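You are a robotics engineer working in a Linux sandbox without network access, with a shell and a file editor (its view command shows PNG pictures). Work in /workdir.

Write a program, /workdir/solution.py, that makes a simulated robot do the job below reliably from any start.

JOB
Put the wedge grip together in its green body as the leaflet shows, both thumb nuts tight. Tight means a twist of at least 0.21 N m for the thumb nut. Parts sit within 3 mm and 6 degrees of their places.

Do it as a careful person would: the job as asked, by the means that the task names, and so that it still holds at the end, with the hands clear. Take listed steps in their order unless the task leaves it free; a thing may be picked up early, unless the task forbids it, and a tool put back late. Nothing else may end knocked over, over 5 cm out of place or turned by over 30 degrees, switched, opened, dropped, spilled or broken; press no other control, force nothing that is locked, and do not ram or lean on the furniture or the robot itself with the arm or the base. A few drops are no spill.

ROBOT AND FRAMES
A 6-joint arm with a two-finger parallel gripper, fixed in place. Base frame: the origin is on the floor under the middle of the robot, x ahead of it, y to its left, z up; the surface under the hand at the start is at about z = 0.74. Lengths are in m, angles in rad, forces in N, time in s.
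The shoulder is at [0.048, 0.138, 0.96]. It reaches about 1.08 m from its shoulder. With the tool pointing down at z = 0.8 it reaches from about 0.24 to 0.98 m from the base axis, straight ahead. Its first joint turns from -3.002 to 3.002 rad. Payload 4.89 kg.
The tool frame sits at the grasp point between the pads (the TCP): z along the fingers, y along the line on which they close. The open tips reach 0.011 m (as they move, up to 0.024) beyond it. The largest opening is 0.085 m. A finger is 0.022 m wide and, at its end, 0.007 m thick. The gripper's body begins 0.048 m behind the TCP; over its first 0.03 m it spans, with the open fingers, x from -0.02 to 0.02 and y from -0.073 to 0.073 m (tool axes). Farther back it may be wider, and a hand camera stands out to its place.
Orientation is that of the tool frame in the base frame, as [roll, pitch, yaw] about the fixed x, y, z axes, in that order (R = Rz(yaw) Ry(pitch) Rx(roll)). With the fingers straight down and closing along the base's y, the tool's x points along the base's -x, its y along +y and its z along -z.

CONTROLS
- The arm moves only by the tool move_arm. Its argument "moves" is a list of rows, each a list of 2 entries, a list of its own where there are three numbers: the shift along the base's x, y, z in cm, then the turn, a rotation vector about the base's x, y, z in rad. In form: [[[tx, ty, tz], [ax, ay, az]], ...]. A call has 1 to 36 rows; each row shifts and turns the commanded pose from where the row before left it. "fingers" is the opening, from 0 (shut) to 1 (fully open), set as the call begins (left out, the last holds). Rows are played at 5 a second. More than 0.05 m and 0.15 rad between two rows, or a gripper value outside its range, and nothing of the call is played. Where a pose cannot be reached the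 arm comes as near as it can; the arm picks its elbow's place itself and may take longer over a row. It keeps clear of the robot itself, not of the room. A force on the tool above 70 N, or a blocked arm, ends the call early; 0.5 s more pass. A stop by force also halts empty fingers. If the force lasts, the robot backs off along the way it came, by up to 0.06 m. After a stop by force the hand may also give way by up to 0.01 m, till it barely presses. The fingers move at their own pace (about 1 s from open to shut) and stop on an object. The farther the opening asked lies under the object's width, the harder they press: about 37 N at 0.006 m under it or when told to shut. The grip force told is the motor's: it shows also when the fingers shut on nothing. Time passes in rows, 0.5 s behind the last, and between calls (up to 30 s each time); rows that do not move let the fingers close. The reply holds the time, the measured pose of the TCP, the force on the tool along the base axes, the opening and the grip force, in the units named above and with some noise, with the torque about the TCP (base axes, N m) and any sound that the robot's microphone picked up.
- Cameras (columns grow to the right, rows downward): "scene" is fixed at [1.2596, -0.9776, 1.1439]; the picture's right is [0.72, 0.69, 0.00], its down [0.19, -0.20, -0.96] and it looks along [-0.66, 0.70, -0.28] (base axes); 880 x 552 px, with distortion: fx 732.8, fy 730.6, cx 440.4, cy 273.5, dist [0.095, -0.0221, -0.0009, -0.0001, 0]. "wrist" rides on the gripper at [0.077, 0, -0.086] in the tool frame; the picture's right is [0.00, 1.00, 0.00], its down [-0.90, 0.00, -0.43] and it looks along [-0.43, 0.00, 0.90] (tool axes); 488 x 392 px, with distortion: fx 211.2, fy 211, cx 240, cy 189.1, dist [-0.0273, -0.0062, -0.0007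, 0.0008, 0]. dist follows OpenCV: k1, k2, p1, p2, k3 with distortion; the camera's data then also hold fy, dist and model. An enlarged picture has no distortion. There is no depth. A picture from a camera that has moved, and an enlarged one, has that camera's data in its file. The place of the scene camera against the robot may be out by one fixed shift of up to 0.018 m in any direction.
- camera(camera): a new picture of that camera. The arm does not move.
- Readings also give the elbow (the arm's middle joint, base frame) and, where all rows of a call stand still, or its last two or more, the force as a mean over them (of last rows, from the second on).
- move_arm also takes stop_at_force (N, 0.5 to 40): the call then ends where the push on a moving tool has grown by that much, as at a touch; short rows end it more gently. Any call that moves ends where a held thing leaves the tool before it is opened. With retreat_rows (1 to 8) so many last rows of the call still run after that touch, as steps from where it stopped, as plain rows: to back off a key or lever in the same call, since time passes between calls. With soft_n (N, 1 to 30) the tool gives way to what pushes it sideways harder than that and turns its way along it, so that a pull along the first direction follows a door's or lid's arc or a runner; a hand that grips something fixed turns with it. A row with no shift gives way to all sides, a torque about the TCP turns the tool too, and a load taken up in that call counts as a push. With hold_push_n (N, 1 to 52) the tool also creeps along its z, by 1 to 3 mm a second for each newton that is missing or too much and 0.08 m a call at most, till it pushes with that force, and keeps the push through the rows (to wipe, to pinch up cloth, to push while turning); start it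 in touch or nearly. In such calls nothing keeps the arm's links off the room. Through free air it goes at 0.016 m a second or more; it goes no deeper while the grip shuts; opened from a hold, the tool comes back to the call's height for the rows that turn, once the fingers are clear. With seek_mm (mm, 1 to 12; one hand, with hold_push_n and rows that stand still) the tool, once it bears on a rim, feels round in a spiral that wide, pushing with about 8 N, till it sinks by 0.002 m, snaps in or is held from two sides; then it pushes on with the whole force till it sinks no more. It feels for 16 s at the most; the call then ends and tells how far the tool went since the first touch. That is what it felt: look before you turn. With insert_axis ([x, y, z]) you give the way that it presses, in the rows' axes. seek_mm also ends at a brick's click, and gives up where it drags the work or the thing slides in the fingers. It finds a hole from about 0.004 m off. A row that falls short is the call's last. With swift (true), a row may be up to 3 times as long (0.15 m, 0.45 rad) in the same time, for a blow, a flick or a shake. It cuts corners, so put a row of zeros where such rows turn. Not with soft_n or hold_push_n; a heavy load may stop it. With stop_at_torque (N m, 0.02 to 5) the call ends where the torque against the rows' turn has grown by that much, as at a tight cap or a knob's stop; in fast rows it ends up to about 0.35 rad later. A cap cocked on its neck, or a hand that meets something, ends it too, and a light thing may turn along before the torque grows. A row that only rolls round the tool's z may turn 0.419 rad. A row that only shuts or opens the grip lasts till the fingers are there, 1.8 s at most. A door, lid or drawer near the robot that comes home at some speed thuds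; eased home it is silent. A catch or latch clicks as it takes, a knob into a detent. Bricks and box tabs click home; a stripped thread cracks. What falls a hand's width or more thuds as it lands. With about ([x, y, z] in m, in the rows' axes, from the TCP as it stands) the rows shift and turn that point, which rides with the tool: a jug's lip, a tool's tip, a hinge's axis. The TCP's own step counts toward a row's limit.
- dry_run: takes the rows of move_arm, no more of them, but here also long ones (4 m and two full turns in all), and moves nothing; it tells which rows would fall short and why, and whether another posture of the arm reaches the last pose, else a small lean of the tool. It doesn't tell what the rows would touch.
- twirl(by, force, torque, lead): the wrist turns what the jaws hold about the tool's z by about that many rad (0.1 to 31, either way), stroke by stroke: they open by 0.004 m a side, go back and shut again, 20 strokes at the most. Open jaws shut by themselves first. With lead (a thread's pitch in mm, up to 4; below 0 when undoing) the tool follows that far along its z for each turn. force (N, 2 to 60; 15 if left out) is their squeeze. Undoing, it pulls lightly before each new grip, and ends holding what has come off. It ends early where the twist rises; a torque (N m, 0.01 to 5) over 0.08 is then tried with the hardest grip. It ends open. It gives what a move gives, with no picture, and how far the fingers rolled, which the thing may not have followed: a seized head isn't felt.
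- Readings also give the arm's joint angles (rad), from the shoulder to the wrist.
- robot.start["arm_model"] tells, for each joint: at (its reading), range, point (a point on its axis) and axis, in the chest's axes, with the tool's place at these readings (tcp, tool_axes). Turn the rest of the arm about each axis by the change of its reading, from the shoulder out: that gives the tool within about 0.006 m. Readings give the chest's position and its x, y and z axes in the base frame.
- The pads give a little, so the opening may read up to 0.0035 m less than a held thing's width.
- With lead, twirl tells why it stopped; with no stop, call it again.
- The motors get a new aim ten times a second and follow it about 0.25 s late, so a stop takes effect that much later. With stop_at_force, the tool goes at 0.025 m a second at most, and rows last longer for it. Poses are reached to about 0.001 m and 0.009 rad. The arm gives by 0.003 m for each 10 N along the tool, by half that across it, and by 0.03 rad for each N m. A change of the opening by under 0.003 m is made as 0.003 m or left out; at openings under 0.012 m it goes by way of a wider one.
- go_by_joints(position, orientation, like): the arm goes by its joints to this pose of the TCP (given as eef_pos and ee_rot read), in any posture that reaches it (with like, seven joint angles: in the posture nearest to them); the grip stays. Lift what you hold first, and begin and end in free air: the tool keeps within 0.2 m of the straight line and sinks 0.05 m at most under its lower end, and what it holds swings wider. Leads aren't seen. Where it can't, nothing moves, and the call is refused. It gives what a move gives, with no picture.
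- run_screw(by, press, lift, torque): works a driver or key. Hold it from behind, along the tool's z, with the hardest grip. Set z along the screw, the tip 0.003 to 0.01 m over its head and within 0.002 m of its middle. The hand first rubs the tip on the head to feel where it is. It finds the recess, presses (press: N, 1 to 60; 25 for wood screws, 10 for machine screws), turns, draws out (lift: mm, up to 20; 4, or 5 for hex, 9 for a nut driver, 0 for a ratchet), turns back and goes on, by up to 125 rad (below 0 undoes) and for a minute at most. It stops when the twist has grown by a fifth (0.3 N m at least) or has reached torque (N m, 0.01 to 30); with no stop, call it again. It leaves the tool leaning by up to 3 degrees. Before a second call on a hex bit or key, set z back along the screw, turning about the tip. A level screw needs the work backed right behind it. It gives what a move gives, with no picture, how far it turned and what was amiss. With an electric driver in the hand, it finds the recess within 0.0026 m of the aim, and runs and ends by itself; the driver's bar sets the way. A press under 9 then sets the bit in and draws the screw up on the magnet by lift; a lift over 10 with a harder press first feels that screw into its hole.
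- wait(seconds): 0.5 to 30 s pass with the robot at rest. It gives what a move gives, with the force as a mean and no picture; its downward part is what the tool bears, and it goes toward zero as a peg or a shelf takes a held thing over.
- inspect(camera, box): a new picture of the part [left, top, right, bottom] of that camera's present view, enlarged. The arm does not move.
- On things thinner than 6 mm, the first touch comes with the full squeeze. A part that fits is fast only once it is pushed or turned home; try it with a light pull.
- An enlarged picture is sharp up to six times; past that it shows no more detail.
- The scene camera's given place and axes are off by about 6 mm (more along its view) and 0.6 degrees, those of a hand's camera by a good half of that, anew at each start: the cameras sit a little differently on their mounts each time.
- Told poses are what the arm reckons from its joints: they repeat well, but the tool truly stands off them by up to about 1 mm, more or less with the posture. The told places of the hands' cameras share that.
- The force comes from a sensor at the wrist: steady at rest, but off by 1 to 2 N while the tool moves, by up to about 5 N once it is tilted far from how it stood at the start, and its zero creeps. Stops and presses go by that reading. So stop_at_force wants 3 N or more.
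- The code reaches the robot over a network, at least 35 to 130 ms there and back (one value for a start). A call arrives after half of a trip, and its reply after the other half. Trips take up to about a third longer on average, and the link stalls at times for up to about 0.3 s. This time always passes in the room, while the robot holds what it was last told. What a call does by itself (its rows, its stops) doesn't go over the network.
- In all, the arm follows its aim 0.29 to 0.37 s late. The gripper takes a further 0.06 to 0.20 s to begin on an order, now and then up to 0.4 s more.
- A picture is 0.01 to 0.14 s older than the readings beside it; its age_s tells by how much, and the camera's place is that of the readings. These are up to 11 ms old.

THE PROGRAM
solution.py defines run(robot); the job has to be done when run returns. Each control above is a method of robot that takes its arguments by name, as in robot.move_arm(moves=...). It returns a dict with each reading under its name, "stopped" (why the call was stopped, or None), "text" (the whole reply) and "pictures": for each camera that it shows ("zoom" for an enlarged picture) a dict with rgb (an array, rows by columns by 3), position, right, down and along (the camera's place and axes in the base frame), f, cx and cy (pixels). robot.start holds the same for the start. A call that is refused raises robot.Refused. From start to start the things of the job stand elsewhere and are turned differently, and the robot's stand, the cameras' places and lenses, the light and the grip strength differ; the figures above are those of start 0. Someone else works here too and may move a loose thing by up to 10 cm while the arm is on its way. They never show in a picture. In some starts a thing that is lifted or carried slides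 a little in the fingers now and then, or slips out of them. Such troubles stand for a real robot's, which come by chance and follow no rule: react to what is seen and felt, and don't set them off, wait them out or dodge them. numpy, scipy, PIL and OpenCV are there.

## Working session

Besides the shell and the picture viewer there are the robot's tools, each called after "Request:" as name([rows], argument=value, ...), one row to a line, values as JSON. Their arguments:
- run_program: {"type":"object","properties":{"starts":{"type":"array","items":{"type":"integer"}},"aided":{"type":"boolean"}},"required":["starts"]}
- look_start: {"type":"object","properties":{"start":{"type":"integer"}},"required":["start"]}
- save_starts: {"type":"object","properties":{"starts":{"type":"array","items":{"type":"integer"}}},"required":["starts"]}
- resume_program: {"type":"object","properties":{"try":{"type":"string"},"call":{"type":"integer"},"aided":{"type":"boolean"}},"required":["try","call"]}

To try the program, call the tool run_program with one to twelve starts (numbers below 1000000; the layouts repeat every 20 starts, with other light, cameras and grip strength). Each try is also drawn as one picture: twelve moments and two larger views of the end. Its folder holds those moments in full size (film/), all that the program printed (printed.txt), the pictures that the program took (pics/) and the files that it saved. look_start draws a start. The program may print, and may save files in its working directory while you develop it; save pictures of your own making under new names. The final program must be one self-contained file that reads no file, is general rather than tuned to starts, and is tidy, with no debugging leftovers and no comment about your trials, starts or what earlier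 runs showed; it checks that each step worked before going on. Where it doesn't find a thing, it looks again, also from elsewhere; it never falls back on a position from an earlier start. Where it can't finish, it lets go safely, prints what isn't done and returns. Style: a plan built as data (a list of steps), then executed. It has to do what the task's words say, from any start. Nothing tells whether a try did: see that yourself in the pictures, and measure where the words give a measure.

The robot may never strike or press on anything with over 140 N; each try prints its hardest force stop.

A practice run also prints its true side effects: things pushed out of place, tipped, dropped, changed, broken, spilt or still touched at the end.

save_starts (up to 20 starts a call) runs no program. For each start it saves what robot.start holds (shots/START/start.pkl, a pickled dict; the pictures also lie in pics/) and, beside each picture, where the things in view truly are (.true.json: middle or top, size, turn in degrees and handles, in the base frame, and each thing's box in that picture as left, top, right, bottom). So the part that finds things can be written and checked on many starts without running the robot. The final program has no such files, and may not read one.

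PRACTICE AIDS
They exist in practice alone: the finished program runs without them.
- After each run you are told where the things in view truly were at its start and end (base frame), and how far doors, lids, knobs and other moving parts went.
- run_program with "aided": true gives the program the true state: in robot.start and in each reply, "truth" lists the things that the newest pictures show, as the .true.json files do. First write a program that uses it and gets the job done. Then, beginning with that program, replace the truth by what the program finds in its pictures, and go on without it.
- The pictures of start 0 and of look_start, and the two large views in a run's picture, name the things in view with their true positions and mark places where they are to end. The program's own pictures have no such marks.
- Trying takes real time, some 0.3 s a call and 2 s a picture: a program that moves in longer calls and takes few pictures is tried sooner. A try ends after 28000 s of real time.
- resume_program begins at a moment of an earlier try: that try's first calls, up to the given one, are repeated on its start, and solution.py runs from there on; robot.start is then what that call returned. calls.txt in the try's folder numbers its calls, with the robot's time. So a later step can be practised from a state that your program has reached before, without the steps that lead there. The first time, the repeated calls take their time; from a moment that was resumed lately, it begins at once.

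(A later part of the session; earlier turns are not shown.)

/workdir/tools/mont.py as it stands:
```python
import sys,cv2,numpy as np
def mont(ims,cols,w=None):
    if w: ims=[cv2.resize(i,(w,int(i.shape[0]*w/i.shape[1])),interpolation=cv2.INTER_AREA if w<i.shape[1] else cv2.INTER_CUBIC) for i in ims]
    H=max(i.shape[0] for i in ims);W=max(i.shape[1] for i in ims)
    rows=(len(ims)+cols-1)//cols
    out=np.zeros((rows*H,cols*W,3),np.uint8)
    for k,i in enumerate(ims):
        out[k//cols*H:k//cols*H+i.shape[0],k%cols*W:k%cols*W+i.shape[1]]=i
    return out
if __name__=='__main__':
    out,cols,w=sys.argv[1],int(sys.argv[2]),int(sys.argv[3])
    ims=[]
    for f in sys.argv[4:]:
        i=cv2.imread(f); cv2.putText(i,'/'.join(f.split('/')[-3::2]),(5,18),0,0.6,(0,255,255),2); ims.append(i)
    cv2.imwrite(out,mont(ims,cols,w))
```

```bash
cd /workdir && cat src/60_grasp.py src/80_plan.py
```

```text
# ---------------------------------------------------------------- choosing grasps

HOVER, LIFT, BERTH, WEAK = pose((0, 0, -0.06)), 0.04, 2 * MM, 1.6
Move = collections.namedtuple("Move", "cost start grasp opening end release seats")


def effort(move, part):
    """What it takes to bring a part to its seat, beginning with this move."""
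    if move is None:
        return 100 + np.random.random()
    return move.cost + (0 if move.seats else 2 + 4 * np.linalg.norm(part.middle - move.end[:3, 3]))


class Planner:
    """Chooses how to take a part: straight to its seat if it can be, else to a free spot to take it anew."""

    def __init__(self, arm, room):
        self.arm, self.room, self.failed = arm, room, []

    def strain(self, part, T, grasp, widest=0.007):
        """The cost of having the hand round a part that is at T, and the opening to use; no room costs infinity."""
        tool, things = T @ grasp.pose, self.room.things(part)
        q = self.arm.joints(tool) if tool[2, 2] < -0.3 else None
        if q is None or self.arm.arm_gap(tool, things) < BERTH:
            return np.inf, None
        links = min(self.arm.arm_gap(S, things) for S in (tool, tool @ HOVER, shifted(tool, LIFT * EZ)))
        shut = min(self.arm.hand_gap(S, grasp.width, things) for S in (tool, shifted(tool, LIFT * EZ))) if links > 0 else -1
        cost = 0.5 * (1 + tool[2, 2]) + 20 * max(0.03 - links, 0) + 200 * max(0.005 - links, 0)
        cost += max(abs(q[5]) - 2.6, 0) + 0.02 * abs(q[5])
        cost += self.room.brush(tool) + sum(alike(tool, S, 0.012, 0.2) for S in self.failed)
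        best = np.inf, None
        for spare in (widest, 0.004, 0.0025) if shut > 0.3 * MM else ():
            opening = min(grasp.width + 2 * spare, OPEN)
            gap = min(shut, self.arm.hand_gap(tool, opening, things), self.arm.hand_gap(tool @ HOVER, opening, things))
            tight = 100 * (widest - spare) + 300 * max(0.003 - gap, 0)
            if gap > 0.3 * MM and cost + tight < best[0] and self.arm.hand_gap(tool, opening, [Thing(part.shape, T)]) > 0:
                best = cost + tight, opening
        return best

    def easiest(self, part, poses, grasp, widest=0.007):
        """Of these poses of the part: the least strain, the pose that has it, and the opening."""
        tried = [(*self.strain(part, T, grasp, widest), T) for T in poses]
        cost, opening, T = min(tried, key=lambda item: item[0])
        return cost, T, opening

    def direct(self, part, T, seat):
        """The best move that takes the part from T into its seat; None if there is none."""
        moves, same = [], [pose(R=S) for S in part.kind.same]
        for grasp in part.kind.holds:
            first, start, opening = self.easiest(part, [T @ S for S in same], grasp)
            if first < np.inf:
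                second, end, release = self.easiest(part, [seat @ S for S in same], grasp, 0.004)
                moves.append(Move(grasp.cost + first + second, start, grasp, opening, end, release, True))
        return min((move for move in moves if move.cost < np.inf), key=lambda move: move.cost, default=None)

    def free_spot(self, part):
        """The spot before the body that has most room round it and is easy to reach."""
        things = [t for t in self.room.things(part) if t not in self.room.boards.values()]
        spots = apply(self.room.body.T, [(x, y, 0) for x in (-0.08, -0.04, 0, 0.04, 0.08) for y in (-0.13, -0.16, -0.2)])

        def merit(spot):
            over = self.room.eyes.station(spot, 0.15, np.arctan2(spot[1], spot[0]) + np.pi, 0.5)
            edges = min([t.gap(spot[None] + 4 * MM * EZ) for t in self.room.boards.values()] + [0.06])
            return (min(min(t.gap(spot[None] + 0.02 * EZ) for t in things), 0.09) + edges
                    + 2 * min(self.arm.arm_gap(shifted(over, 0.03 * unit(spot * [1, 1, 0])), things), 0.03)
                    - 0.05 * np.linalg.norm(spot[:2]))
        return max(spots, key=merit)

    def picks(self, kind, T, choices, ups):
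        """The grasps that might take a part from T and lay it down with one of these sides up, the likeliest first."""
        options, poses = [], np.reshape([grasp.pose for grasp in choices], (-1, 4, 4))
        for S in [S for S in kind.same if S[2, 2] > 0][:kind.spins]:
            start = T @ pose(R=S)
            tools = start @ poses
            for up in ups:
                there = up @ S @ poses[:, :3, :3]
                fair = ((np.maximum(tools[:, 2, 2], there[:, 2]) < -0.4)
                        & (np.abs(tools[:, 2, 1]) < 0.45) & (np.abs(there[:, 1]) < 0.3))
                laid = kind.resting(Rotation.align_vectors([EZ], [S.T @ up])[0].as_matrix(), self.arm.table * EZ)
                options += [(choices[i].cost + 0.5 * (2 + tools[i, 2, 2] + there[i, 2]), start, choices[i], laid)
                            for i in np.nonzero(fair)[0]]
        for least, start, grasp, laid in sorted(options, key=lambda option: option[0]):
            if min(self.arm.hand_gap(S @ grasp.pose, grasp.width, []) for S in (start, laid)) > 0.3 * MM:
                yield least, start, grasp, laid[:3, :3]

    def onward(self, part, T, seat):
        """The strain of taking a part anew from T, on its way to the seat."""
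        count, nearer, _ = part.kind.regrasps(T, seat)
        if count == 0:
            move = self.direct(part, T, seat)
            return 4 if move is None else move.cost
        picks = self.picks(part.kind, T, part.kind.pinch_grasps, nearer)
        strains = (self.strain(part, start, grasp)[0] for _, start, grasp, _ in picks)
        return next((strain for strain in strains if strain < 1.5), 3)

    def carry_over(self, part, seat, choices, ups, spot):
        """The best move, by one of these grasps, that lays the part at a spot with one of these sides up; or None."""
        best, ends, outward = Move(np.inf, *[None] * 6), {}, np.arctan2(spot[1], spot[0])
        for least, start, grasp, R in self.picks(part.kind, part.T, choices, ups):
            if least > best.cost - 0.15:
                break
            first, opening = self.strain(part, start, grasp)
            if grasp.cost + first < best.cost - 0.2:
                if R.tobytes() not in ends:
                    poses = [part.kind.resting(rot((outward + k * np.pi / 4) * EZ) @ R, spot) for k in range(8)]
                    later = np.array([self.onward(part, T, seat) + 5 * alike(part.kind.likest(T, part.T), part.T, 0.03, 0.3)
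                                      for T in poses])
                    ends[R.tobytes()] = list(zip(poses, later - later.min()))
                for end, later in ends[R.tobytes()]:
                    second, release = self.strain(part, end, grasp)
                    if grasp.cost + first + second + later < best.cost:
                        best = Move(grasp.cost + first + second + later, start, grasp, opening, end, release, False)
        return best if best.cost < np.inf else None

    def choose(self, part, seat):
        """The next move for a part that is to end in this seat; None if it cannot be taken."""
        kind, move = part.kind, self.direct(part, part.T, seat)
        least = np.inf if move is None else move.cost
        if least < 2.5:
            return move
        _, nearer, up = kind.regrasps(part.T, seat)
        spot = self.free_spot(part)
        delay = 1.2 if np.linalg.norm(part.middle[:2] - spot[:2]) > 0.04 else 4
        for choices, ups, handicap in ((kind.pinch_grasps, nearer, 0.5), (kind.pinch_grasps, [up], delay), (None, [up], delay)):
            if least > handicap + 1:
                other = self.carry_over(part, seat, choices or kind.skew_grasps(tuple(up)), ups, spot)
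                if other is not None and other.cost + handicap < least:
                    move, least = other, other.cost + handicap
        return move

    def drag(self, part):
        """Where to lay the shut finger tips on a part to draw it toward the free spot, and the shift; or None."""
        arm, things = self.arm, self.room.things(part)
        heights = part.shape.corners @ part.kind.levelled(part.T[:3, :3])[2]
        top = apply(part.T, part.shape.corners[heights > heights.max() - 0.1 * MM])
        outward, options = np.arctan2(*(part.middle - arm.foot)[1::-1]), []

        def room(tool):
            return min(arm.arm_gap(tool, things), arm.hand_gap(tool, 0, things), 0.008)

        for swing, tilt, side in itertools.product((0, -0.25, 0.25, -0.5, 0.5), (0.3, 0.5, 0.6, 0.7), (1, -1)):
            R = rot((outward + swing) * EZ) @ rot((np.pi - tilt) * EY) @ np.diag((side, side, 1))
            for corner, share in itertools.product(top[::len(top) // 8 + 1], (0.15, 0.3, 0.45)):
                tool = pose(top.mean(0) + share * (corner - top.mean(0)) - R @ (side * 0.011, 0, tip(0)), R)
                options.append((room(tool) - 0.004 * share, tool))
        tool = max(options, key=lambda option: option[0])[1]
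        way = unit((self.free_spot(part) - part.middle) * [1, 1, 0])
        for length, angle in itertools.product((0.05, 0.025), (0, 0.3, -0.3, 0.6, -0.6, 1, -1)):
            shifts = np.outer((0.25, 0.5, 0.75, 1), length * rot(angle * EZ) @ way)
            loads = [Thing(part.shape, shifted(part.T, shift + 3 * MM * EZ)) for shift in shifts]
            if min(room(shifted(tool, shift)) for shift in (0, *shifts)) > BERTH \
                    and min(arm.load_gap(load, things) for load in loads) > -MM:
                return tool, shifts[-1]
        return None

    def again(self, part, seat, move):
        """The same move for a part that has been seen more exactly, or another if that one won't do."""
        start = part.kind.likest(part.T, move.start)
        cost, opening = self.strain(part, start, move.grasp)
        if cost < move.cost + 0.3 and angle_between(start, move.start) < 0.35:
            return move._replace(start=start, opening=opening)
        return self.choose(part, seat)


# ---------------------------------------------------------------- the plan

def pair(kind, x, z, lead, torque=None, mirror=EZ):
    """The steps for the right and the left one of a pair."""
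    return [Step(f"{side} {kind.name}", kind, pose(np.array([sign * x, AXIS_Y, z]) * MM, R), lead, torque)
            for side, sign, R in (("right", 1, np.eye(3)), ("left", -1, rot(np.pi * mirror)))]


# Each step: the part, its seat in the body's frame, from how many mm over the seat it may touch,
# and the twist in N m to which it is screwed down.
PLAN = [
    Step(PUSHER.name, PUSHER, pose(np.array([0, 30.5, FLOOR + 17]) * MM), 24, None),
    *pair(CARRIER, PIN_X, FLOOR + 17, 34, mirror=EY),
    *pair(JAW, 15.8, SLIDE + 19.5, 30),
    *pair(PIN, PIN_X, FLOOR + 25, 34),
    *pair(PLATE, PIN_X, BOSS + 2.5, 18),
    *pair(NUT, STUD_X, BOSS + 15.5, 13, torque=0.3),
]


def run(robot):
    fitter, left = Fitter(robot), list(PLAN)
    try:
        fitter.look_round()
        while left and fitter.do(left[0]):
            left.pop(0)
    except (Trouble, Impasse, ValueError, robot.Refused) as trouble:
        print(f"stopped: {trouble}")
    fitter.stand_clear()
    print("not done: " + ", ".join(step.name for step in left) if left else "the wedge grip is together")
```

```bash
cd /workdir && cat src/70_job.py
```

```text
# ---------------------------------------------------------------- doing the work

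Step = collections.namedtuple("Step", "name kind seat lead torque")
PITCH, GOES = 1.25, 16


class Fitter:
    """Takes the parts one by one and puts them in their seats."""

    def __init__(self, robot):
        self.robot, self.arm = robot, Arm(robot)
        self.eyes = Eyes(robot, self.arm)
        self.room = Room(self.arm, self.eyes)
        self.planner = Planner(self.arm, self.room)
        self.held = self.grip = self.held_width = None

    def look_round(self):
        self.room.survey(self.room.true_cameras())

    # ------------------------------------------------------------ taking and letting go

    def holding(self):
        return self.held is not None and self.arm.width > max(self.held_width - 0.012, 0.003)

    def check_hold(self):
        if not self.holding():
            raise Trouble(f"the {self.held.kind.name} has left the fingers")

    def creep(self, T, force):
        """Goes straight to a pose, stopping at a touch; whether it did."""
        return bool(self.arm.follow(self.arm.line(self.arm.aim, T, 0.004), stop_at_force=force))

    def seen_again(self, part, views):
        if not self.room.examine(part, views):
            self.room.forget(part)
            self.room.search(part.kind, part.middle)
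            raise Trouble(f"the {part.kind.name} was not where it had been seen")

    def give_up(self, tool, why):
        self.planner.failed.append(tool)
        raise Trouble(why)

    def carry(self, T):
        """Brings the held part to a pose."""
        if not self.room.go(T @ inv(self.grip), self.held, self.grip):
            self.give_up(T @ inv(self.grip), f"there is no clear way for the {self.held.kind.name}")

    def reach_round(self, part, seat, move):
        """Looks at a part from two sides, and brings the open fingers round it; gives the move that was begun."""
        arm, room = self.arm, self.room
        room.stand(part.middle, 0.19, [self.eyes.place("wrist", move.start @ move.grasp.pose @ HOVER)[:3, 3]], but=part)
        views = [room.close_view(part)]
        self.seen_again(part, views)
        for _ in range(3):
            move = self.planner.again(part, seat, move)
            if move is None:
                raise Trouble(f"there is no room to take the {part.kind.name}")
            tool = move.start @ move.grasp.pose
            if len(views) > 1 and alike(tool @ HOVER, arm.aim, 0.01, 0.15):
                break
            arm.fingers(move.opening)
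            if not room.go(tool @ HOVER):
                self.give_up(tool, f"there is no clear way to the {part.kind.name}")
            views.append(room.close_view(part))
            self.seen_again(part, views)
        tool = part.kind.likest(part.T, move.start) @ move.grasp.pose
        arm.fingers(move.opening)
        arm.straight(tool @ HOVER)
        self.creep(tool, 6)
        if distance(arm.T, tool) > 2.5 * MM:
            self.creep(tool @ HOVER, 20)
            self.give_up(tool, f"the fingers did not get round the {part.kind.name}")
        return move

    def take(self, part, move):
        """Grips the part that the fingers are round, and lifts it."""
        arm, tool = self.arm, self.arm.T
        arm.fingers(0)
        self.held, self.held_width = part, arm.width
        self.grip = inv(arm.T) @ part.kind.likest(part.T, move.start)
        self.grip[1, 3] = inv(move.grasp.pose)[1, 3]
        if not -0.0045 < arm.width - move.grasp.width < 0.0025:
            self.let_go(move.opening)
            self.give_up(tool, f"the fingers shut to {self.held_width:.3f} m on the {part.kind.name}")
        caught = self.creep(shifted(arm.aim, LIFT * EZ), 18)
        self.check_hold()
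        if caught:
            self.let_go(move.opening)
            self.give_up(tool, f"the {part.kind.name} does not come up")

    def draw_out(self, part, tool, shift):
        """Lays the shut finger tips on a part that cannot be gripped where it lies, and draws it over the table."""
        arm = self.arm
        arm.fingers(0)
        if not self.room.go(shifted(tool, 0.02 * EZ)):
            raise Trouble(f"there is no clear way to the {part.kind.name}")
        self.creep(shifted(tool, -5 * MM * EZ), 5)
        pressed = shifted(arm.T, -4 * MM * EZ)
        arm.straight(pressed)
        self.creep(shifted(pressed, shift), 15)
        arm.straight(shifted(arm.aim, LIFT * EZ))
        arm.fingers(OPEN)
        self.room.parts.remove(part)
        self.room.search(part.kind, part.middle + shift / 2)

    def let_go(self, opening):
        """Opens the fingers and draws them back from the part."""
        part, self.held = self.held, None
        part.put(self.arm.T @ self.grip)
        self.arm.fingers(opening)
        self.creep(self.arm.aim @ pose((0, 0, -0.025)), 12)
        self.arm.straight(self.arm.aim @ pose((0, 0, -0.03)))

    # ------------------------------------------------------------ the part in the hand

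    def look_at_grip(self):
        """Measures how the held part sits between the fingers; gives the hand camera's view."""
        part, tool = self.held, self.arm.T
        self.check_hold()
        guess, axes = tool @ self.grip, tool[:3, :3]
        room_round = apply(guess, part.shape.corners)
        room_round = np.vstack([room_round + d for d in 0.012 * np.vstack([np.eye(3), -np.eye(3)])])
        views = [self.eyes.take("wrist", room_round)]
        if self.eyes.scene_true and np.linalg.norm(guess[:3, 3] - self.room.body.middle) < 0.25:
            views.append(self.eyes.take("scene", room_round))
        screens = self.room.screens(part)
        swung = [turned(guess, a * axes[:, 1], apply(tool, (0, 0, 0.018))) for a in np.arange(-5, 6) * 0.09]
        slid = grid(0.014, 0.001)[:, [0, 2, 1]] @ axes.T
        found = []
        for T, handicap in [(guess, 0)] + [(T, 0.03) for T in best_guesses(part.shape, views, swung, slid, MM, 3, screens)]:
            T = fit(part.shape, views, T, narrowing(1.5 * MM), [2 * MM, 0.4 * MM, MM, 0.01, 0.05, part.kind.twist], screens, axes)
            found.append((support(part.shape, views, T, screens) - handicap, T))
        score, T = max(found, key=lambda item: item[0])
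        if score > 0.35:
            self.grip = inv(tool) @ T
        part.put(tool @ self.grip)
        return views

    def set_down(self, end, opening):
        """Puts the held part down on the table."""
        self.carry(shifted(end, 0.025 * EZ))
        self.look_at_grip()
        tool = end @ inv(self.grip)
        if self.arm.hand_gap(tool, self.arm.width, self.room.things(self.held)) < 0 or self.arm.joints(tool) is None:
            tool = shifted(self.arm.aim, -0.025 * EZ)
        self.arm.straight(shifted(tool, 0.02 * EZ))
        self.creep(shifted(tool, -0.02 * EZ), 4)
        self.let_go(opening)

    # ------------------------------------------------------------ seating

    def seat_of(self, step):
        """Where a step's part belongs: jaws and pins go by their carrier as it stands."""
        seat = self.room.body.T @ step.seat
        host = self.host_of(step)
        return seat if host is None else host.T @ inv(self.room.body.T @ host.seat) @ seat

    def host_of(self, step):
        carriers = [p for p in self.room.parts if p.kind is CARRIER and p.seat is not None and p.seat[0, 3] * step.seat[0, 3] > 0]
        return carriers[0] if carriers and step.kind in (JAW, PIN) else None

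    def line_up(self, step, end, height):
        """Brings the held part to a height over its seat, by what the cameras show of both; gives the seat."""
        arm, room, part = self.arm, self.room, self.held
        for _ in range(4):
            part.put(arm.T @ self.grip)
            wide = room.reckon_body(room.screens(room.body))
            views = self.look_at_grip()
            host = self.host_of(step)
            if host is not None:
                host.put(fit(host.shape, views + wide, host.T, narrowing(MM), level(0.5 * MM, 0.01, 0.2 * MM), room.screens(host)))
            end = part.kind.likest(self.seat_of(step), end)
            if part.kind in (PIN, NUT):
                end = end @ pose(R=rot(rotvec(end[:3, :3].T @ part.T[:3, :3])[2] * EZ))
            tool = end @ inv(self.grip)
            if arm.hand_gap(tool, arm.width, room.things(part)) < -1.2 * MM or tool[2, 2] > -0.96 or arm.joints(tool) is None:
                raise Trouble(f"the {part.kind.name} has shifted too far in the fingers")
            above = shifted(end, height * EZ)
            arm.straight(above @ inv(self.grip))
            if alike(above, part.T, 1.2 * MM, 0.025):
                break
        return end

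    def height_over(self, end):
        return (self.arm.T @ self.grip)[2, 3] - end[2, 3]

    def insert(self, step, move):
        """Lowers the held part into its seat, giving way where it catches."""
        arm = self.arm
        end = step.kind.likest(self.seat_of(step), move.end)
        self.carry(shifted(end, (step.lead + 14) * MM * EZ))
        for attempt in range(4):
            end = self.line_up(step, end, (step.lead + 3) * MM)
            start = arm.aim
            for force in (8, 14):
                self.creep(shifted(arm.aim, -(self.height_over(end) + 2 * MM) * EZ), force)
                if force > 8 and attempt and self.holding() and not self.home(step, end):
                    arm.follow([], rest=4, hold_push_n=10, seek_mm=3)
                    arm.aim = arm.T
                self.check_hold()
                if self.home(step, end):
                    return end
            self.creep(shifted(arm.aim, (start[2, 3] - arm.aim[2, 3]) * EZ), 25)
        raise Trouble(f"the {step.kind.name} does not go into its seat")

    def home(self, step, end):
        return self.height_over(end) < 1.3 * MM + step.kind.rides

    def check_seat(self, step, part):
        """Looks whether a part that was let go sits in its place; if it seems not to, also from other sides."""
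        room, eyes, thought = self.room, [], part.T
        for look in range(3):
            if look:
                room.stand(part.middle, 0.2, eyes, but=part)
                room.reckon_body(room.screens(room.body))
            views, screens = [room.close_view(part)], room.screens(part)
            eyes.append(views[0].eye)
            if self.eyes.scene_true:
                views.append(self.eyes.take("scene", block(pose(part.middle), [0.04] * 3)))
            T = fit(part.shape, views, thought, narrowing(2 * MM), loose(2 * MM, 0.03), screens)
            seat = part.kind.likest(room.body.T @ step.seat, T)
            lean = np.arccos(min(abs(T[2, 2]), 1)) if part.kind in (PIN, NUT) else angle_between(T, seat)
            off = np.linalg.norm(apply(T, part.shape.middle) - apply(seat, part.shape.middle))
            part.put(T)
            if support(part.shape, views, T, screens, 0.4 * MM) > 0.45 and off < 2.5 * MM and lean < 0.08:
                part.put(pose((*T[:2, 3], seat[2, 3]), rot(rotvec(T[:3, :3] @ seat[:3, :3].T) * EZ) @ seat[:3, :3]))
                part.seat = inv(room.body.T) @ seat
                return
        raise Trouble(f"the {part.kind.name} does not sit in its place")

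    def twirl(self, turns, **options):
        """Turns a nut along its thread, as far as one call goes; tells why it was stopped, if it was."""
        self.arm.read(self.robot.twirl(by=float(np.clip(2 * np.pi * turns, -31, 31)), lead=PITCH * np.sign(turns), **options))
        self.arm.aim = self.arm.T
        return self.arm.reply["stopped"]

    def screw_down(self, end, torque):
        """Turns the nut down its stud; whether the twist has told that it is tight."""
        stopped = next(filter(None, (self.twirl(5, torque=torque) for _ in range(6))), "")
        self.grip = inv(self.arm.T) @ end
        return "twist" in stopped

    def unscrew(self, part, rise):
        """Turns the nut that the fingers are round back to the start of its thread, and draws back from it."""
        free = self.arm.T[2, 3] + rise
        for _ in range(6):
            if self.arm.T[2, 3] > free or self.twirl(-(free - self.arm.T[2, 3]) / MM / PITCH - 0.2):
                break
        part.put(shifted(part.T, rise * EZ))
        self.creep(self.arm.aim @ HOVER, 12)

    def spare_parts(self, step):
        """The parts to choose from for a step: one that lies on the body, else those that are the right way up, else any."""
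        room = self.room
        for searches in itertools.count():
            spare = [p for p in room.parts if p.kind is step.kind and p.seat is None]
            if spare:
                break
            if searches == 3:
                raise Impasse(f"no {step.kind.name} is to be found")
            room.search(step.kind, room.lost.get(step.kind, room.body.middle))
        in_the_way = [p for p in spare if room.body.gap(p.frame) < 0.015]
        right_way = [p for p in spare if max(p.T[2, :3] @ S @ step.seat[2, :3] for S in p.kind.same) > -0.7]
        return in_the_way or right_way or spare

    def next_move(self, step):
        """The part to take for a step, and the move; first draws a part out where no good grip gets at it."""
        for _ in range(5):
            seat, spare = self.seat_of(step), self.spare_parts(step)
            move, part = min(((self.planner.choose(part, seat), part) for part in spare), key=lambda item: effort(*item))
            if move is not None and move.grasp.cost < WEAK:
                return part, move
            if self.room.confirm(part):
                drag = self.planner.drag(part)
                if drag:
                    self.draw_out(part, *drag)
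                elif move := self.planner.choose(part, seat):
                    return part, move
                else:
                    self.room.forget(part)
        raise Trouble(f"there is no room to take a {step.kind.name}")

    def fit_part(self, step):
        """One go at a step: as many regrasps as the part needs, then into its seat."""
        for _ in range(5):
            (part, move), seat = self.next_move(step), self.seat_of(step)
            move = self.reach_round(part, seat, move)
            if step.torque and distance(part.T, seat) < part.kind.rides - 2.5 * MM:
                self.unscrew(part, part.kind.rides - distance(part.T, seat))
                continue
            self.take(part, move)
            if not move.seats:
                self.set_down(move.end, move.release)
                continue
            end = self.insert(step, move)
            tight = not step.torque or self.screw_down(end, step.torque)
            self.let_go(max(move.release, self.arm.width))
            if not tight:
                raise Trouble(f"the {part.kind.name} did not come tight")
            return self.check_seat(step, part)
        raise Trouble(f"the {step.kind.name} could not be brought into the right grip")

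    def recover(self):
        """After a trouble: puts down what is held, or looks for what has fallen."""
        arm, part = self.arm, self.held
        arm.follow([], rest=3)
        if self.holding():
            self.creep(shifted(arm.aim, 0.02 * EZ), 18)
            flat = part.kind.levelled((arm.T @ self.grip)[:3, :3])
            self.set_down(part.kind.resting(flat, self.planner.free_spot(part)), arm.width + 0.014)
        else:
            self.held = None
            self.room.parts.remove(part)
            self.creep(shifted(arm.aim, LIFT * EZ), 10)
            arm.fingers(OPEN)
            self.room.search(part.kind, arm.T[:3, 3])

    def do(self, step):
        """Does a step, with further goes after a trouble; whether it is done."""
        self.room.due = step
        for _ in range(GOES):
            try:
                if self.held is not None:
                    self.recover()
                self.fit_part(step)
                return True
            except (Trouble, ValueError, self.robot.Refused) as trouble:
                print(f"{step.name}: {trouble}")
        return False

    def stand_clear(self):
        """Lowers what is still held till it rests and lets go of it, then lifts the hand away."""
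        if self.holding():
            self.creep(shifted(self.arm.aim, (self.arm.table - self.arm.aim[2, 3]) * EZ), 4)
            self.let_go(self.arm.width + 0.01)
        self.creep(shifted(self.arm.aim, 0.08 * EZ), 12)
```

```bash
cd /workdir && cat dev/hooks.py dev/faults.py tools/ev.sh tools/replay.py tools/show.py; cat /tmp/cfg.py; ls runs | tail -8
```

```text
# ======================= development hooks
import pickle as _pickle, time as _time, traceback as _tb
_LOG = []
_TXT = []
def _say(*a):
    _TXT.append(' '.join(str(x) for x in a))
def _v(x, k=1000, n=1): return str(np.round(np.asarray(x) * k, n).tolist())
def _pp(T): return _v(T[:3, 3]) + _v(np.degrees(Rotation.from_matrix(T[:3, :3]).as_euler('xyz')), 1)
class _Robot:
    def __init__(s, r): s.r, s.start, s.Refused, s.n, s.truth = r, r.start, r.Refused, 0, {}
    def __getattr__(s, name):
        def call(**k):
            s.n += 1
            o = getattr(s.r, name)(**k)
            if name in ('move_arm', 'twirl', 'wait'):
                _say(f'    #{s.n} {name}', len(k.get('moves', [])), {a: (round(b, 3) if isinstance(b, float) else b) for a, b in k.items() if a != 'moves'} or '', 't', o['time'], _v(o['eef_pos']), 'F', o['ft_force'], 'w', o['gripper_width'], o['grip_force'], o['stopped'] or '',
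                     *[l for l in o['text'].split('\n') if (name == 'twirl' or 'seek_mm' in k) and not l.startswith(('time','eef','ee_','ft_','grip','joint','elbow','chest','mean','wrist','stopped')) or 'sound' in l or 'heard' in l])
            else:
                pic = list(o['pictures'].values())[0]
                s.pic = pic
                if o.get('truth'): s.truth = o['truth']
            return o
        return call
_take = Eyes.take
def _take2(self, camera, points=None):
    v = _take(self, camera, points)
    v.id = len(_LOG)
    pic = dict(self.robot.pic); pic['rgb'] = cv2.imencode('.jpg', pic['rgb'], [1, 97, cv2.IMWRITE_JPEG_SAMPLING_FACTOR, cv2.IMWRITE_JPEG_SAMPLING_FACTOR_444])[1]
    _LOG.append(dict(tag=f'#{self.robot.n}', cam=camera, pic=pic, T=self.arm.T, w=self.arm.width, mount=self.mounts[camera].copy(), truth=self.robot.truth))
    return v
Eyes.take = _take2
_F = []
def _note(views, part, screens=None):
    for v in views:
        _LOG[v.id].setdefault('fits', []).append((part.kind.name, part.T.copy()))
        _LOG[v.id]['mount'] = v.mount.copy()
        _LOG[v.id]['room'] = _snap()
def _snap():
    r = _F[0].room
    return dict(body=r.body.T, leaflet=r.leaflet and r.leaflet.T, boards={k: b.T for k, b in r.boards.items()}, clutter={k: b.T for k, b in r.clutter.items()},
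                parts=[(p.kind.name, p.T, p.seat) for p in r.parts], grey=r.grey, table=r.arm.table)
def _err(part):
    tr = [t for t in (_F[0].robot.truth or []) if t['name'] == part.kind.name]
    if not tr: return ''
    t = min(tr, key=lambda t: np.linalg.norm(part.middle - t['centre']))
    return 'err' + _v(part.middle - t['centre']) + f" yaw {t['yaw']} tilt {t['tilt']}"
def _wrap(cls, name, after=None):
    f = getattr(cls, name)
    def g(self, *a, **k):
        t = _time.process_time()
        try:
            r = f(self, *a, **k)
        except Trouble as e:
            _say(f'  {name} TROUBLE {e}'); raise
        _say(f'  {name} [{_time.process_time() - t:.1f}s #{_F[0].robot.n}]', after(self, r, *a, **k) if after else '')
        return r
    setattr(cls, name, g)
def _mv(m): return 'None' if m is None else f"cost {m.cost:.2f} seats {m.seats} w {m.grasp.width*1e3:.0f} open {m.opening*1e3:.0f} rel {m.release*1e3:.0f} pick {_pp(m.start @ m.grasp.pose)} end {_pp(m.end @ m.grasp.pose)}"
def _ex(self, r, part, views):
    _note(views, part); sc = self.screens(part)
    return f"{r} {part.kind.name} {_pp(part.T)} views {[v.id for v in views]} {[round(float(self.judge(part.kind, [v], part.T, sc)), 2) for v in views]} {_err(part)}"
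def _gr(self, views):
    _note(views, self.held); sc = self.room.screens(self.held)
    return f"grip {_pp(self.grip)} views {[v.id for v in views]} {[round(float(support(self.held.shape, [v], self.held.T, sc)), 2) for v in views]} {_err(self.held)}"
def _sv(self, r, *a, **k):
    _LOG[-1]['room'] = _snap()
    return f"pics {len(_LOG)} body {_pp(self.body.T)} leaf {self.leaflet and _pp(self.leaflet.T)} boards {list(self.boards)} clutter {list(self.clutter)} scene {self.eyes.scene_true}" + ''.join(f"\n      {p.kind.name} {_v(p.middle)} up {_v(p.T[2,:3],1,2)}" for p in self.parts if p.seat is None)
_wl = Room.watch_leaflet
def _wl2(self):
    n = len(_LOG); _wl(self)
    if len(_LOG) > n: _say('  leaflet', _pp(self.leaflet.T), round(self.arm.shoulder_gap(self.arm.aim, self.leaflet), 4), [(t['centre'], t['yaw']) for t in _F[0].robot.truth if 'leaflet' in t['name']])
Room.watch_leaflet = _wl2
_wrap(Room, 'search_on', _sv); _wrap(Fitter, 'draw_out'); _wrap(Room, 'confirm', lambda s, r, p: f'{p.kind.name} {p in s.parts}'); _wrap(Room, 'survey', _sv); _wrap(Room, 'search', _sv); _wrap(Room, 'examine', _ex)
_wrap(Room, 'true_cameras', lambda s, r: _pp(s.eyes.mounts['wrist']))
_wrap(Room, 'reckon_body', lambda s, v, sc: _pp(s.body.T) + f' {support(BODY, v, s.body.T, sc):.2f}')
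_wrap(Planner, 'choose', lambda s, r, *a: _mv(r))
_wrap(Fitter, 'unscrew'); _wrap(Fitter, 'reach_round', lambda s, r, *a: _mv(r)); _wrap(Fitter, 'look_at_grip', _gr)
_wrap(Fitter, 'insert', lambda s, r, *a: f'height {s.height_over(r)*1e3:.1f}'); _wrap(Fitter, 'set_down'); _wrap(Fitter, 'recover')
_cs = Fitter.check_seat
def _cs2(self, step, part):
    n = len(_LOG)
    try: return _cs(self, step, part)
    finally:
        for l in _LOG[n:]: l.setdefault('fits', []).append((part.kind.name, part.T.copy())); l['room'] = _snap()
        seat = part.kind.likest(self.room.body.T @ step.seat, part.T)
        _say('  SEAT', step.name, 'off', _v((part.middle - apply(seat, part.shape.middle)) @ self.room.body.T[:3, :3]), 'deg', round(np.degrees(angle_between(seat, part.T)), 1), 'views', list(range(n, len(_LOG))), _err(part))
Fitter.check_seat = _cs2
_do = Fitter.do
def _do2(self, step):
    _say('STEP', step.name, '#', self.robot.n)
    if STOP_AT and step.name == STOP_AT: return False
    return _do(self, step)
Fitter.do = _do2
_init = Fitter.__init__
def _init2(self, robot):
    _F[:] = [self]; _init(self, robot)
Fitter.__init__ = _init2
_run = run
STOP_AT = None
def run(robot):
    _LOG.clear(); _TXT.clear()
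    global print
    _print = __import__('builtins').print
    def print(*a): _say('PRINT', *a); _print(*a)
    try: _run(_Robot(robot))
    except Exception: print(_tb.format_exc()[-1200:])
    finally:
        _pickle.dump(_LOG, open('log.pkl', 'wb')); open('trace.txt', 'w').write('\n'.join(_TXT) + '\n')


# ======================= fault injection: lets go of a step's part on the way to its seat
_rng = np.random.default_rng(SEED)
_count = collections.Counter()
_ins = Fitter.insert
def _ins2(self, step, move):
    where = WHERE(step, _count[step.name])
    if where:
        _count[step.name] += 1
        B, arm = self.room.body.T, self.arm
        end = step.kind.likest(self.seat_of(step), move.end)
        off = 0
        if where == 'near':
            way = unit((end[:3, 3] - arm.aim[:3, 3]) * [1, 1, 0]) * _rng.uniform(0, 0.07) + np.r_[_rng.normal(0, 0.01, 2), 0]
            arm.straight(shifted(arm.aim, _rng.uniform(0.02, 0.04) * EZ))
            self.room.go(shifted(turned(arm.aim, _rng.normal(0, 0.08, 3) * [1, 1, 3], arm.aim[:3, 3]), way), self.held, self.grip)
        elif where == 'seat':
            self.carry(shifted(end, (step.lead + 14) * MM * EZ))
            self.line_up(step, end, (step.lead + 3) * MM)
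            if _rng.random() < 0.6: self.creep(shifted(arm.aim, -8 * MM * EZ), 8)
        else:
            off = {'body': (_rng.uniform(-0.09, 0.09), _rng.uniform(-0.05, 0.05), _rng.uniform(0.095, 0.115)),
                   'table': (_rng.uniform(-0.1, 0.1), _rng.uniform(-0.17, -0.12), _rng.uniform(0.07, 0.11))}[where]
            T = pose(apply(B, off), rot(_rng.normal(0, 0.15, 3) * [1, 1, 4]) @ end[:3, :3])
            if not self.room.go(T @ inv(self.grip), self.held, self.grip):
                self.carry(pose(T[:3, 3], end[:3, :3]))
        w = arm.width
        arm.fingers(w + 0.02); arm.straight(shifted(arm.aim, 0.03 * EZ)); arm.fingers(0)
        _say('FAULT', step.name, where, _v(off))
        raise Trouble('test drop')
    return _ins(self, step, move)
Fitter.insert = _ins2
#!/bin/bash
# usage: ev.sh RUN 'start pattern' lines : the looks and troubles of a try
d=$(ls -d /workdir/runs/$1* | tail -1)
awk "/$2/{f=1} f" $d/trace.txt | grep -E "examine|search|survey|FAULT|PRINT|STEP|draw_out|unscrew|SEAT" | sed -e 's/ body \[.*//' -e 's/, /,/g' -e 's/\.[0-9]\([],]\)/\1/g' | grep -v -E "examine.*True.*\[0\.[0-9]+,0\.[7-9][0-9]?\] err\[-?[01],-?[01],-?[01]\]" | cut -c1-150 | head -$3
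# builds a Room from a try's log, for offline work
exec(open('/workdir/tools/show.py').read().split("if __name__")[0])
class FakeRobot:
    def __init__(s,start): s.start=start
def start_of(run):
    d=sorted(glob.glob(f'/workdir/runs/{run}*'))[-1]; n=int(d.split('start')[-1].split('_')[0])%20
    return pickle.load(open(f'/workdir/shots/{n}/start.pkl','rb'))
def room_at(run,i=None):
    L=load(run); st=start_of(run); rb=FakeRobot(st); arm=Arm(rb); eyes=Eyes(rb,arm); room=Room(arm,eyes)
    if i is None: i=next(j for j,l in enumerate(L) if 'room' in l)
    r=next(m['room'] for m in L[i:] if 'room' in m)
    room.body=Thing(BODY,r['body']); arm.table=r['table']; room.grey=r['grey']
    if r['leaflet'] is not None: room.leaflet=Thing(LEAFLET,r['leaflet'],.001)
    room.boards={k:Thing({-1:JAW_BOARD,1:PIN_BOARD}[k],T,.0005) for k,T in r['boards'].items()}
    if 'tub' in r['clutter']: room.clutter.update(tub=Thing(TUB,r['clutter']['tub'],.005),washing=Thing(WASHING,r['clutter']['tub'],soft=True))
    for n,T,s in r['parts']:
        p=Part(KN[n],T,.002*(s is None)); p.seat=s; room.parts.append(p)
    wm=[l['mount'] for l in L[:i+1] if l['cam']=='wrist'][-1]; eyes.mounts['wrist'][:]=wm
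    for l in L[:i+1]:
        if l['cam']=='wrist': l['mount']=wm
    return L,room,i
def crop(v,shape,T,label='',size=260):
    m=apply(T,shape.middle); c=v.project(m); r=max(shape.radius*1.6*v.scale(m),20); k=size/(2*r)
    im=cv2.warpAffine(v.rgb[...,::-1],np.array([[k,0,size/2-k*c[0]],[0,k,size/2-k*c[1]]]),(size,size),flags=cv2.INTER_CUBIC)
    for u in v.trace(shape,T,v.hand)[1][::3]: cv2.circle(im,tuple(np.int32(((u-c)*k+size/2)*16)),8,(0,0,255),-1,cv2.LINE_AA,4)
    cv2.putText(im,label,(3,14),0,0.45,(0,255,255),1); return im
def sheet(ims,cols=5):
    ims=ims+[ims[0]*0]*(-len(ims)%cols); cv2.imwrite('/tmp/v.png',np.vstack([np.hstack(ims[i:i+cols]) for i in range(0,len(ims),cols)]))
# usage: show.py RUN id id ...   -> /tmp/v.png : pictures of a try with the fits drawn in
exec(open('/workdir/tools/lib.py').read())
KN={k.name:k for k in KINDS}
def load(run):
    d=sorted(glob.glob(f'/workdir/runs/{run}*'))[-1]
    L=pickle.load(open(d+'/log.pkl','rb'))
    return L
def view(l):
    if 'v' not in l:
        pic=dict(l['pic']); pic['rgb']=cv2.imdecode(pic['rgb'],1)
        l['v']=View(pic,l['mount'].copy(),hand_hulls(l['T'],l['w']))
    return l['v']
def items_of(L,i,room=False):
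    l=L[i]; it=[(KN[n].shape,T) for n,T in l.get('fits',[])[-1:]]
    if room or not it:
        r=next((m['room'] for m in L[i:] if 'room' in m),None)
        if r:
            it+=[(BODY,r['body'])]+[(KN[n].shape,T) for n,T,s in r['parts']]
            if r['leaflet'] is not None: it.append((LEAFLET,r['leaflet']))
            it+=[({-1:JAW_BOARD,1:PIN_BOARD}[k],T) for k,T in r['boards'].items()]
    return it
if __name__=='__main__':
    L=load(sys.argv[1]); ims=[]
    for a in sys.argv[2:]:
        i=int(a.rstrip('rn')); v=view(L[i])
        im=draw(v,[] if a.endswith('n') else items_of(L,i,a.endswith('r')),1,label=f"{i} {L[i]['cam']} {L[i]['tag']}")
        ims.append(im)
    n=len(ims); cols=1 if n==1 else 2 if n<=4 else 3; W=1000 if n==1 else 700 if n<=4 else 520; H=int(W*0.8)
    out=np.zeros((H*((n+cols-1)//cols),W*cols,3),np.uint8)
    for j,im in enumerate(ims):
        k=min(W/im.shape[1],H/im.shape[0]); im=cv2.resize(im,None,fx=k,fy=k,interpolation=cv2.INTER_AREA)[:H,:W]
        out[j//cols*H:j//cols*H+im.shape[0],j%cols*W:j%cols*W+im.shape[1]]=im
    cv2.imwrite('/tmp/v.png',out)
SEED=2
WHERE=lambda step,n: "near" if n<1 and step.kind in (PIN,PLATE,NUT) else None
023_start11
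024_start11
025_start7
026_start15
027_start12
027_start13
028_start13
028_start14
```

```bash
cd /workdir && export OMP_NUM_THREADS=1 && tools/ev.sh 028_start13 'STEP right guide pin' 60; cat tools/lib.py | head -30
```

```text
STEP right guide pin # 175
  examine [0.0s #177] True guide pin [350,498,772][-0,0,0] views [80] [0.74] err[0,-0,-1] yaw 135.0 tilt 0
FAULT right guide pin near 0
PRINT right guide pin: test drop
  examine [0.0s #206] True guide pin [321,508,763][-43,-52,-153] views [92] [0.78] err[0,-0,0] yaw 32.0 tilt 118
  search [6.4s #206] pics 93
  examine [0.0s #208] True guide pin [392,455,772][-0,0,-1] views [93] [0.84] err[-0,-0,-1] yaw 135.0 tilt 0
  examine [0.1s #211] True guide pin [392,456,772][-0,-0,-1] views [93,94] [-0,0.82] err[0,0,-1] yaw 135.0 tilt 0
  SEAT right guide pin off [-0,-0,-0] deg 0.2 views [101,102] err[0,0,0] yaw 46.0 tilt 0
STEP left guide pin # 230
  examine [0.0s #232] True guide pin [320,509,763][-41,-52,-153] views [103] [0.79] err[-0,0,0] yaw 32.0 tilt 118
  examine [1.0s #249] True guide pin [686,530,764][-0,0,-6] views [107] [0.56] err[0,0,-24] yaw 28.0 tilt 180
  examine [0.9s #251] False guide pin [686,530,764][-0,0,-6] views [107,108] [0.56,0] err[0,0,-24] yaw 28.0 tilt 180
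  search_on [13.6s #271] pics 123
  search_on [10.3s #279] pics 127
  search_on [10.6s #287] pics 131
  examine [0.0s #313] True thumb nut [356,590,758][-2,4,26] views [149] [0.73] err[-0,-0,0] yaw 135.0 tilt 0
  survey [34.3s #337] pics 170
  search [72.4s #337] pics 170
PRINT left guide pin: the guide pin was not where it had been seen
  examine [0.0s #339] True guide pin [685,530,764][-0,0,4] views [170] [0.76] err[-0,0,-24] yaw 28.0 tilt 180
  examine [1.0s #341] False guide pin [685,530,764][-0,0,4] views [170,171] [0.76,0.28] err[-0,0,-24] yaw 28.0 tilt 180
  examine [1.6s #355] False guide pin [523,600,752][1,-90,134] views [182] [0.06] err[-162,70,-37] yaw 28.0 tilt 180
  examine [0.5s #357] False guide pin [523,600,752][1,-90,134] views [183] [-0.54] err[-162,70,-37] yaw 28.0 tilt 180
  search_on [15.5s #365] pics 188
  search_on [11.2s #373] pics 192
  search_on [11.2s #381] pics 196
  examine [1.1s #431] False guide pin [685,529,765][0,-0,-3] views [234] [0.32] err[-0,-0,-23] yaw 28.0 tilt 180
  examine [0.1s #433] True guide pin [685,530,764][0,0,-2] views [235] [0.85] err[-0,0,-24] yaw 28.0 tilt 180
  survey [32.8s #433] pics 236
  search [80.5s #433] pics 236
PRINT left guide pin: the guide pin was not where it had been seen
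  examine [0.0s #435] True guide pin [685,530,764][0,0,-2] views [236] [0.78] err[-0,0,-24] yaw 28.0 tilt 180
  examine [0.2s #437] False guide pin [685,530,764][0,0,-2] views [236,237] [0.78,0.21] err[-0,0,-24] yaw 28.0 tilt 180
  search_on [16.8s #457] pics 252
  search_on [12.6s #465] pics 256
  search_on [11.9s #473] pics 260
  examine [0.0s #499] True thumb nut [357,590,757][0,-0,0] views [278] [0.92] err[0,-0,-0] yaw 135.0 tilt 0
  survey [35.9s #523] pics 299
  search [81.1s #523] pics 299
PRINT left guide pin: the guide pin was not where it had been seen
  examine [0.3s #525] True guide pin [685,529,764][0,0,7] views [299] [0.69] err[-0,-0,-24] yaw 28.0 tilt 180
  examine [1.2s #527] False guide pin [685,529,764][0,0,7] views [299,300] [0.69,0.22] err[-0,-0,-24] yaw 28.0 tilt 180
  search_on [17.2s #547] pics 315
  search_on [12.1s #555] pics 319
  search_on [11.5s #563] pics 323
  examine [0.0s #589] True keeper plate [488,603,759][-0,-0,-45] views [341] [0.81] err[0,-0,-1] yaw -45.0 tilt 0
  survey [27.0s #613] pics 362
  search [71.6s #613] pics 362
PRINT left guide pin: the guide pin was not where it had been seen
  examine [0.0s #615] True guide pin [685,529,764][-0,0,-1] views [362] [0.76] err[-0,-0,-24] yaw 28.0 tilt 180
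  examine [0.2s #617] False guide pin [685,529,764][-0,0,-1] views [362,363] [0.76,0.06] err[-0,-0,-24] yaw 28.0 tilt 180
  search_on [16.3s #637] pics 378
  search_on [10.7s #645] pics 382
  search_on [10.1s #653] pics 386
  examine [0.0s #679] True keeper plate [488,604,759][0,0,-45] views [404] [0] err[0,0,-0] yaw -45.0 tilt 0
  examine [1.5s #705] True guide pin [517,607,755][-87,-52,-137] views [425] [0.55] err[-168,77,-34] yaw 28.0 tilt 180
  survey [49.7s #705] pics 426
  search [90.8s #705] pics 426
PRINT left guide pin: the guide pin was not where it had been seen
import os; os.environ['OMP_NUM_THREADS']='1'; os.environ['OPENBLAS_NUM_THREADS']='1'
import glob,pickle,sys,json,time
for _f in sorted(glob.glob('/workdir/src/[0-9]*.py')): exec(compile(open(_f).read(),_f,'exec'))
cv2.setNumThreads(1)
sys.path.insert(0,'/workdir/tools')
from mont import mont
np.set_printoptions(suppress=True,linewidth=200,precision=4)
def draw(v,items,k=1,screens=(),label=None):
    im=cv2.resize(v.rgb[...,::-1],None,fx=k,fy=k,interpolation=cv2.INTER_CUBIC)
    for S,T in items:
        for u in v.trace(S,T,v.hand+list(screens))[1]:
            if np.abs(u).max()<5000: cv2.circle(im,tuple(np.int32(((u+.5)*k-.5)*16)),9,(0,0,255),-1,cv2.LINE_AA,4)
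    if label: cv2.putText(im,str(label),(5,18),0,0.55,(0,255,255),2)
    return im
def truth(s):
    T={}
    for c in ('scene','wrist'):
        for t in json.load(open(f'/workdir/shots/{s}/pics/000_{c}.true.json'))['things']:
            T[(t['name'],tuple(t['centre']))]=t
    return list(T.values())
def yaw(T): return np.degrees(np.arctan2(T[1,0],T[0,0]))
STARTS=[s for s in range(20) if s!=5]
def load_log(s):
    f=sorted(glob.glob(f'/workdir/runs/00[678]_start{s}/log.pkl'))[-1]
    L=pickle.load(open(f,'rb')); mounts={'wrist':np.eye(4),'scene':np.eye(4)}
    tr={}
    for l in L:
        l['v']=View(l['pic'],mounts[l['cam']],hand_hulls(l['T'],l['w']))
        for t in l['truth'] or []: tr[(t['name'],tuple(t['centre']))]=t
    return L,mounts,list(tr.values())
```

```bash
cd /workdir && export OMP_NUM_THREADS=1 && python tools/show.py 028_start13 107 108 170 171 237 363
```

```text
(no output)
```

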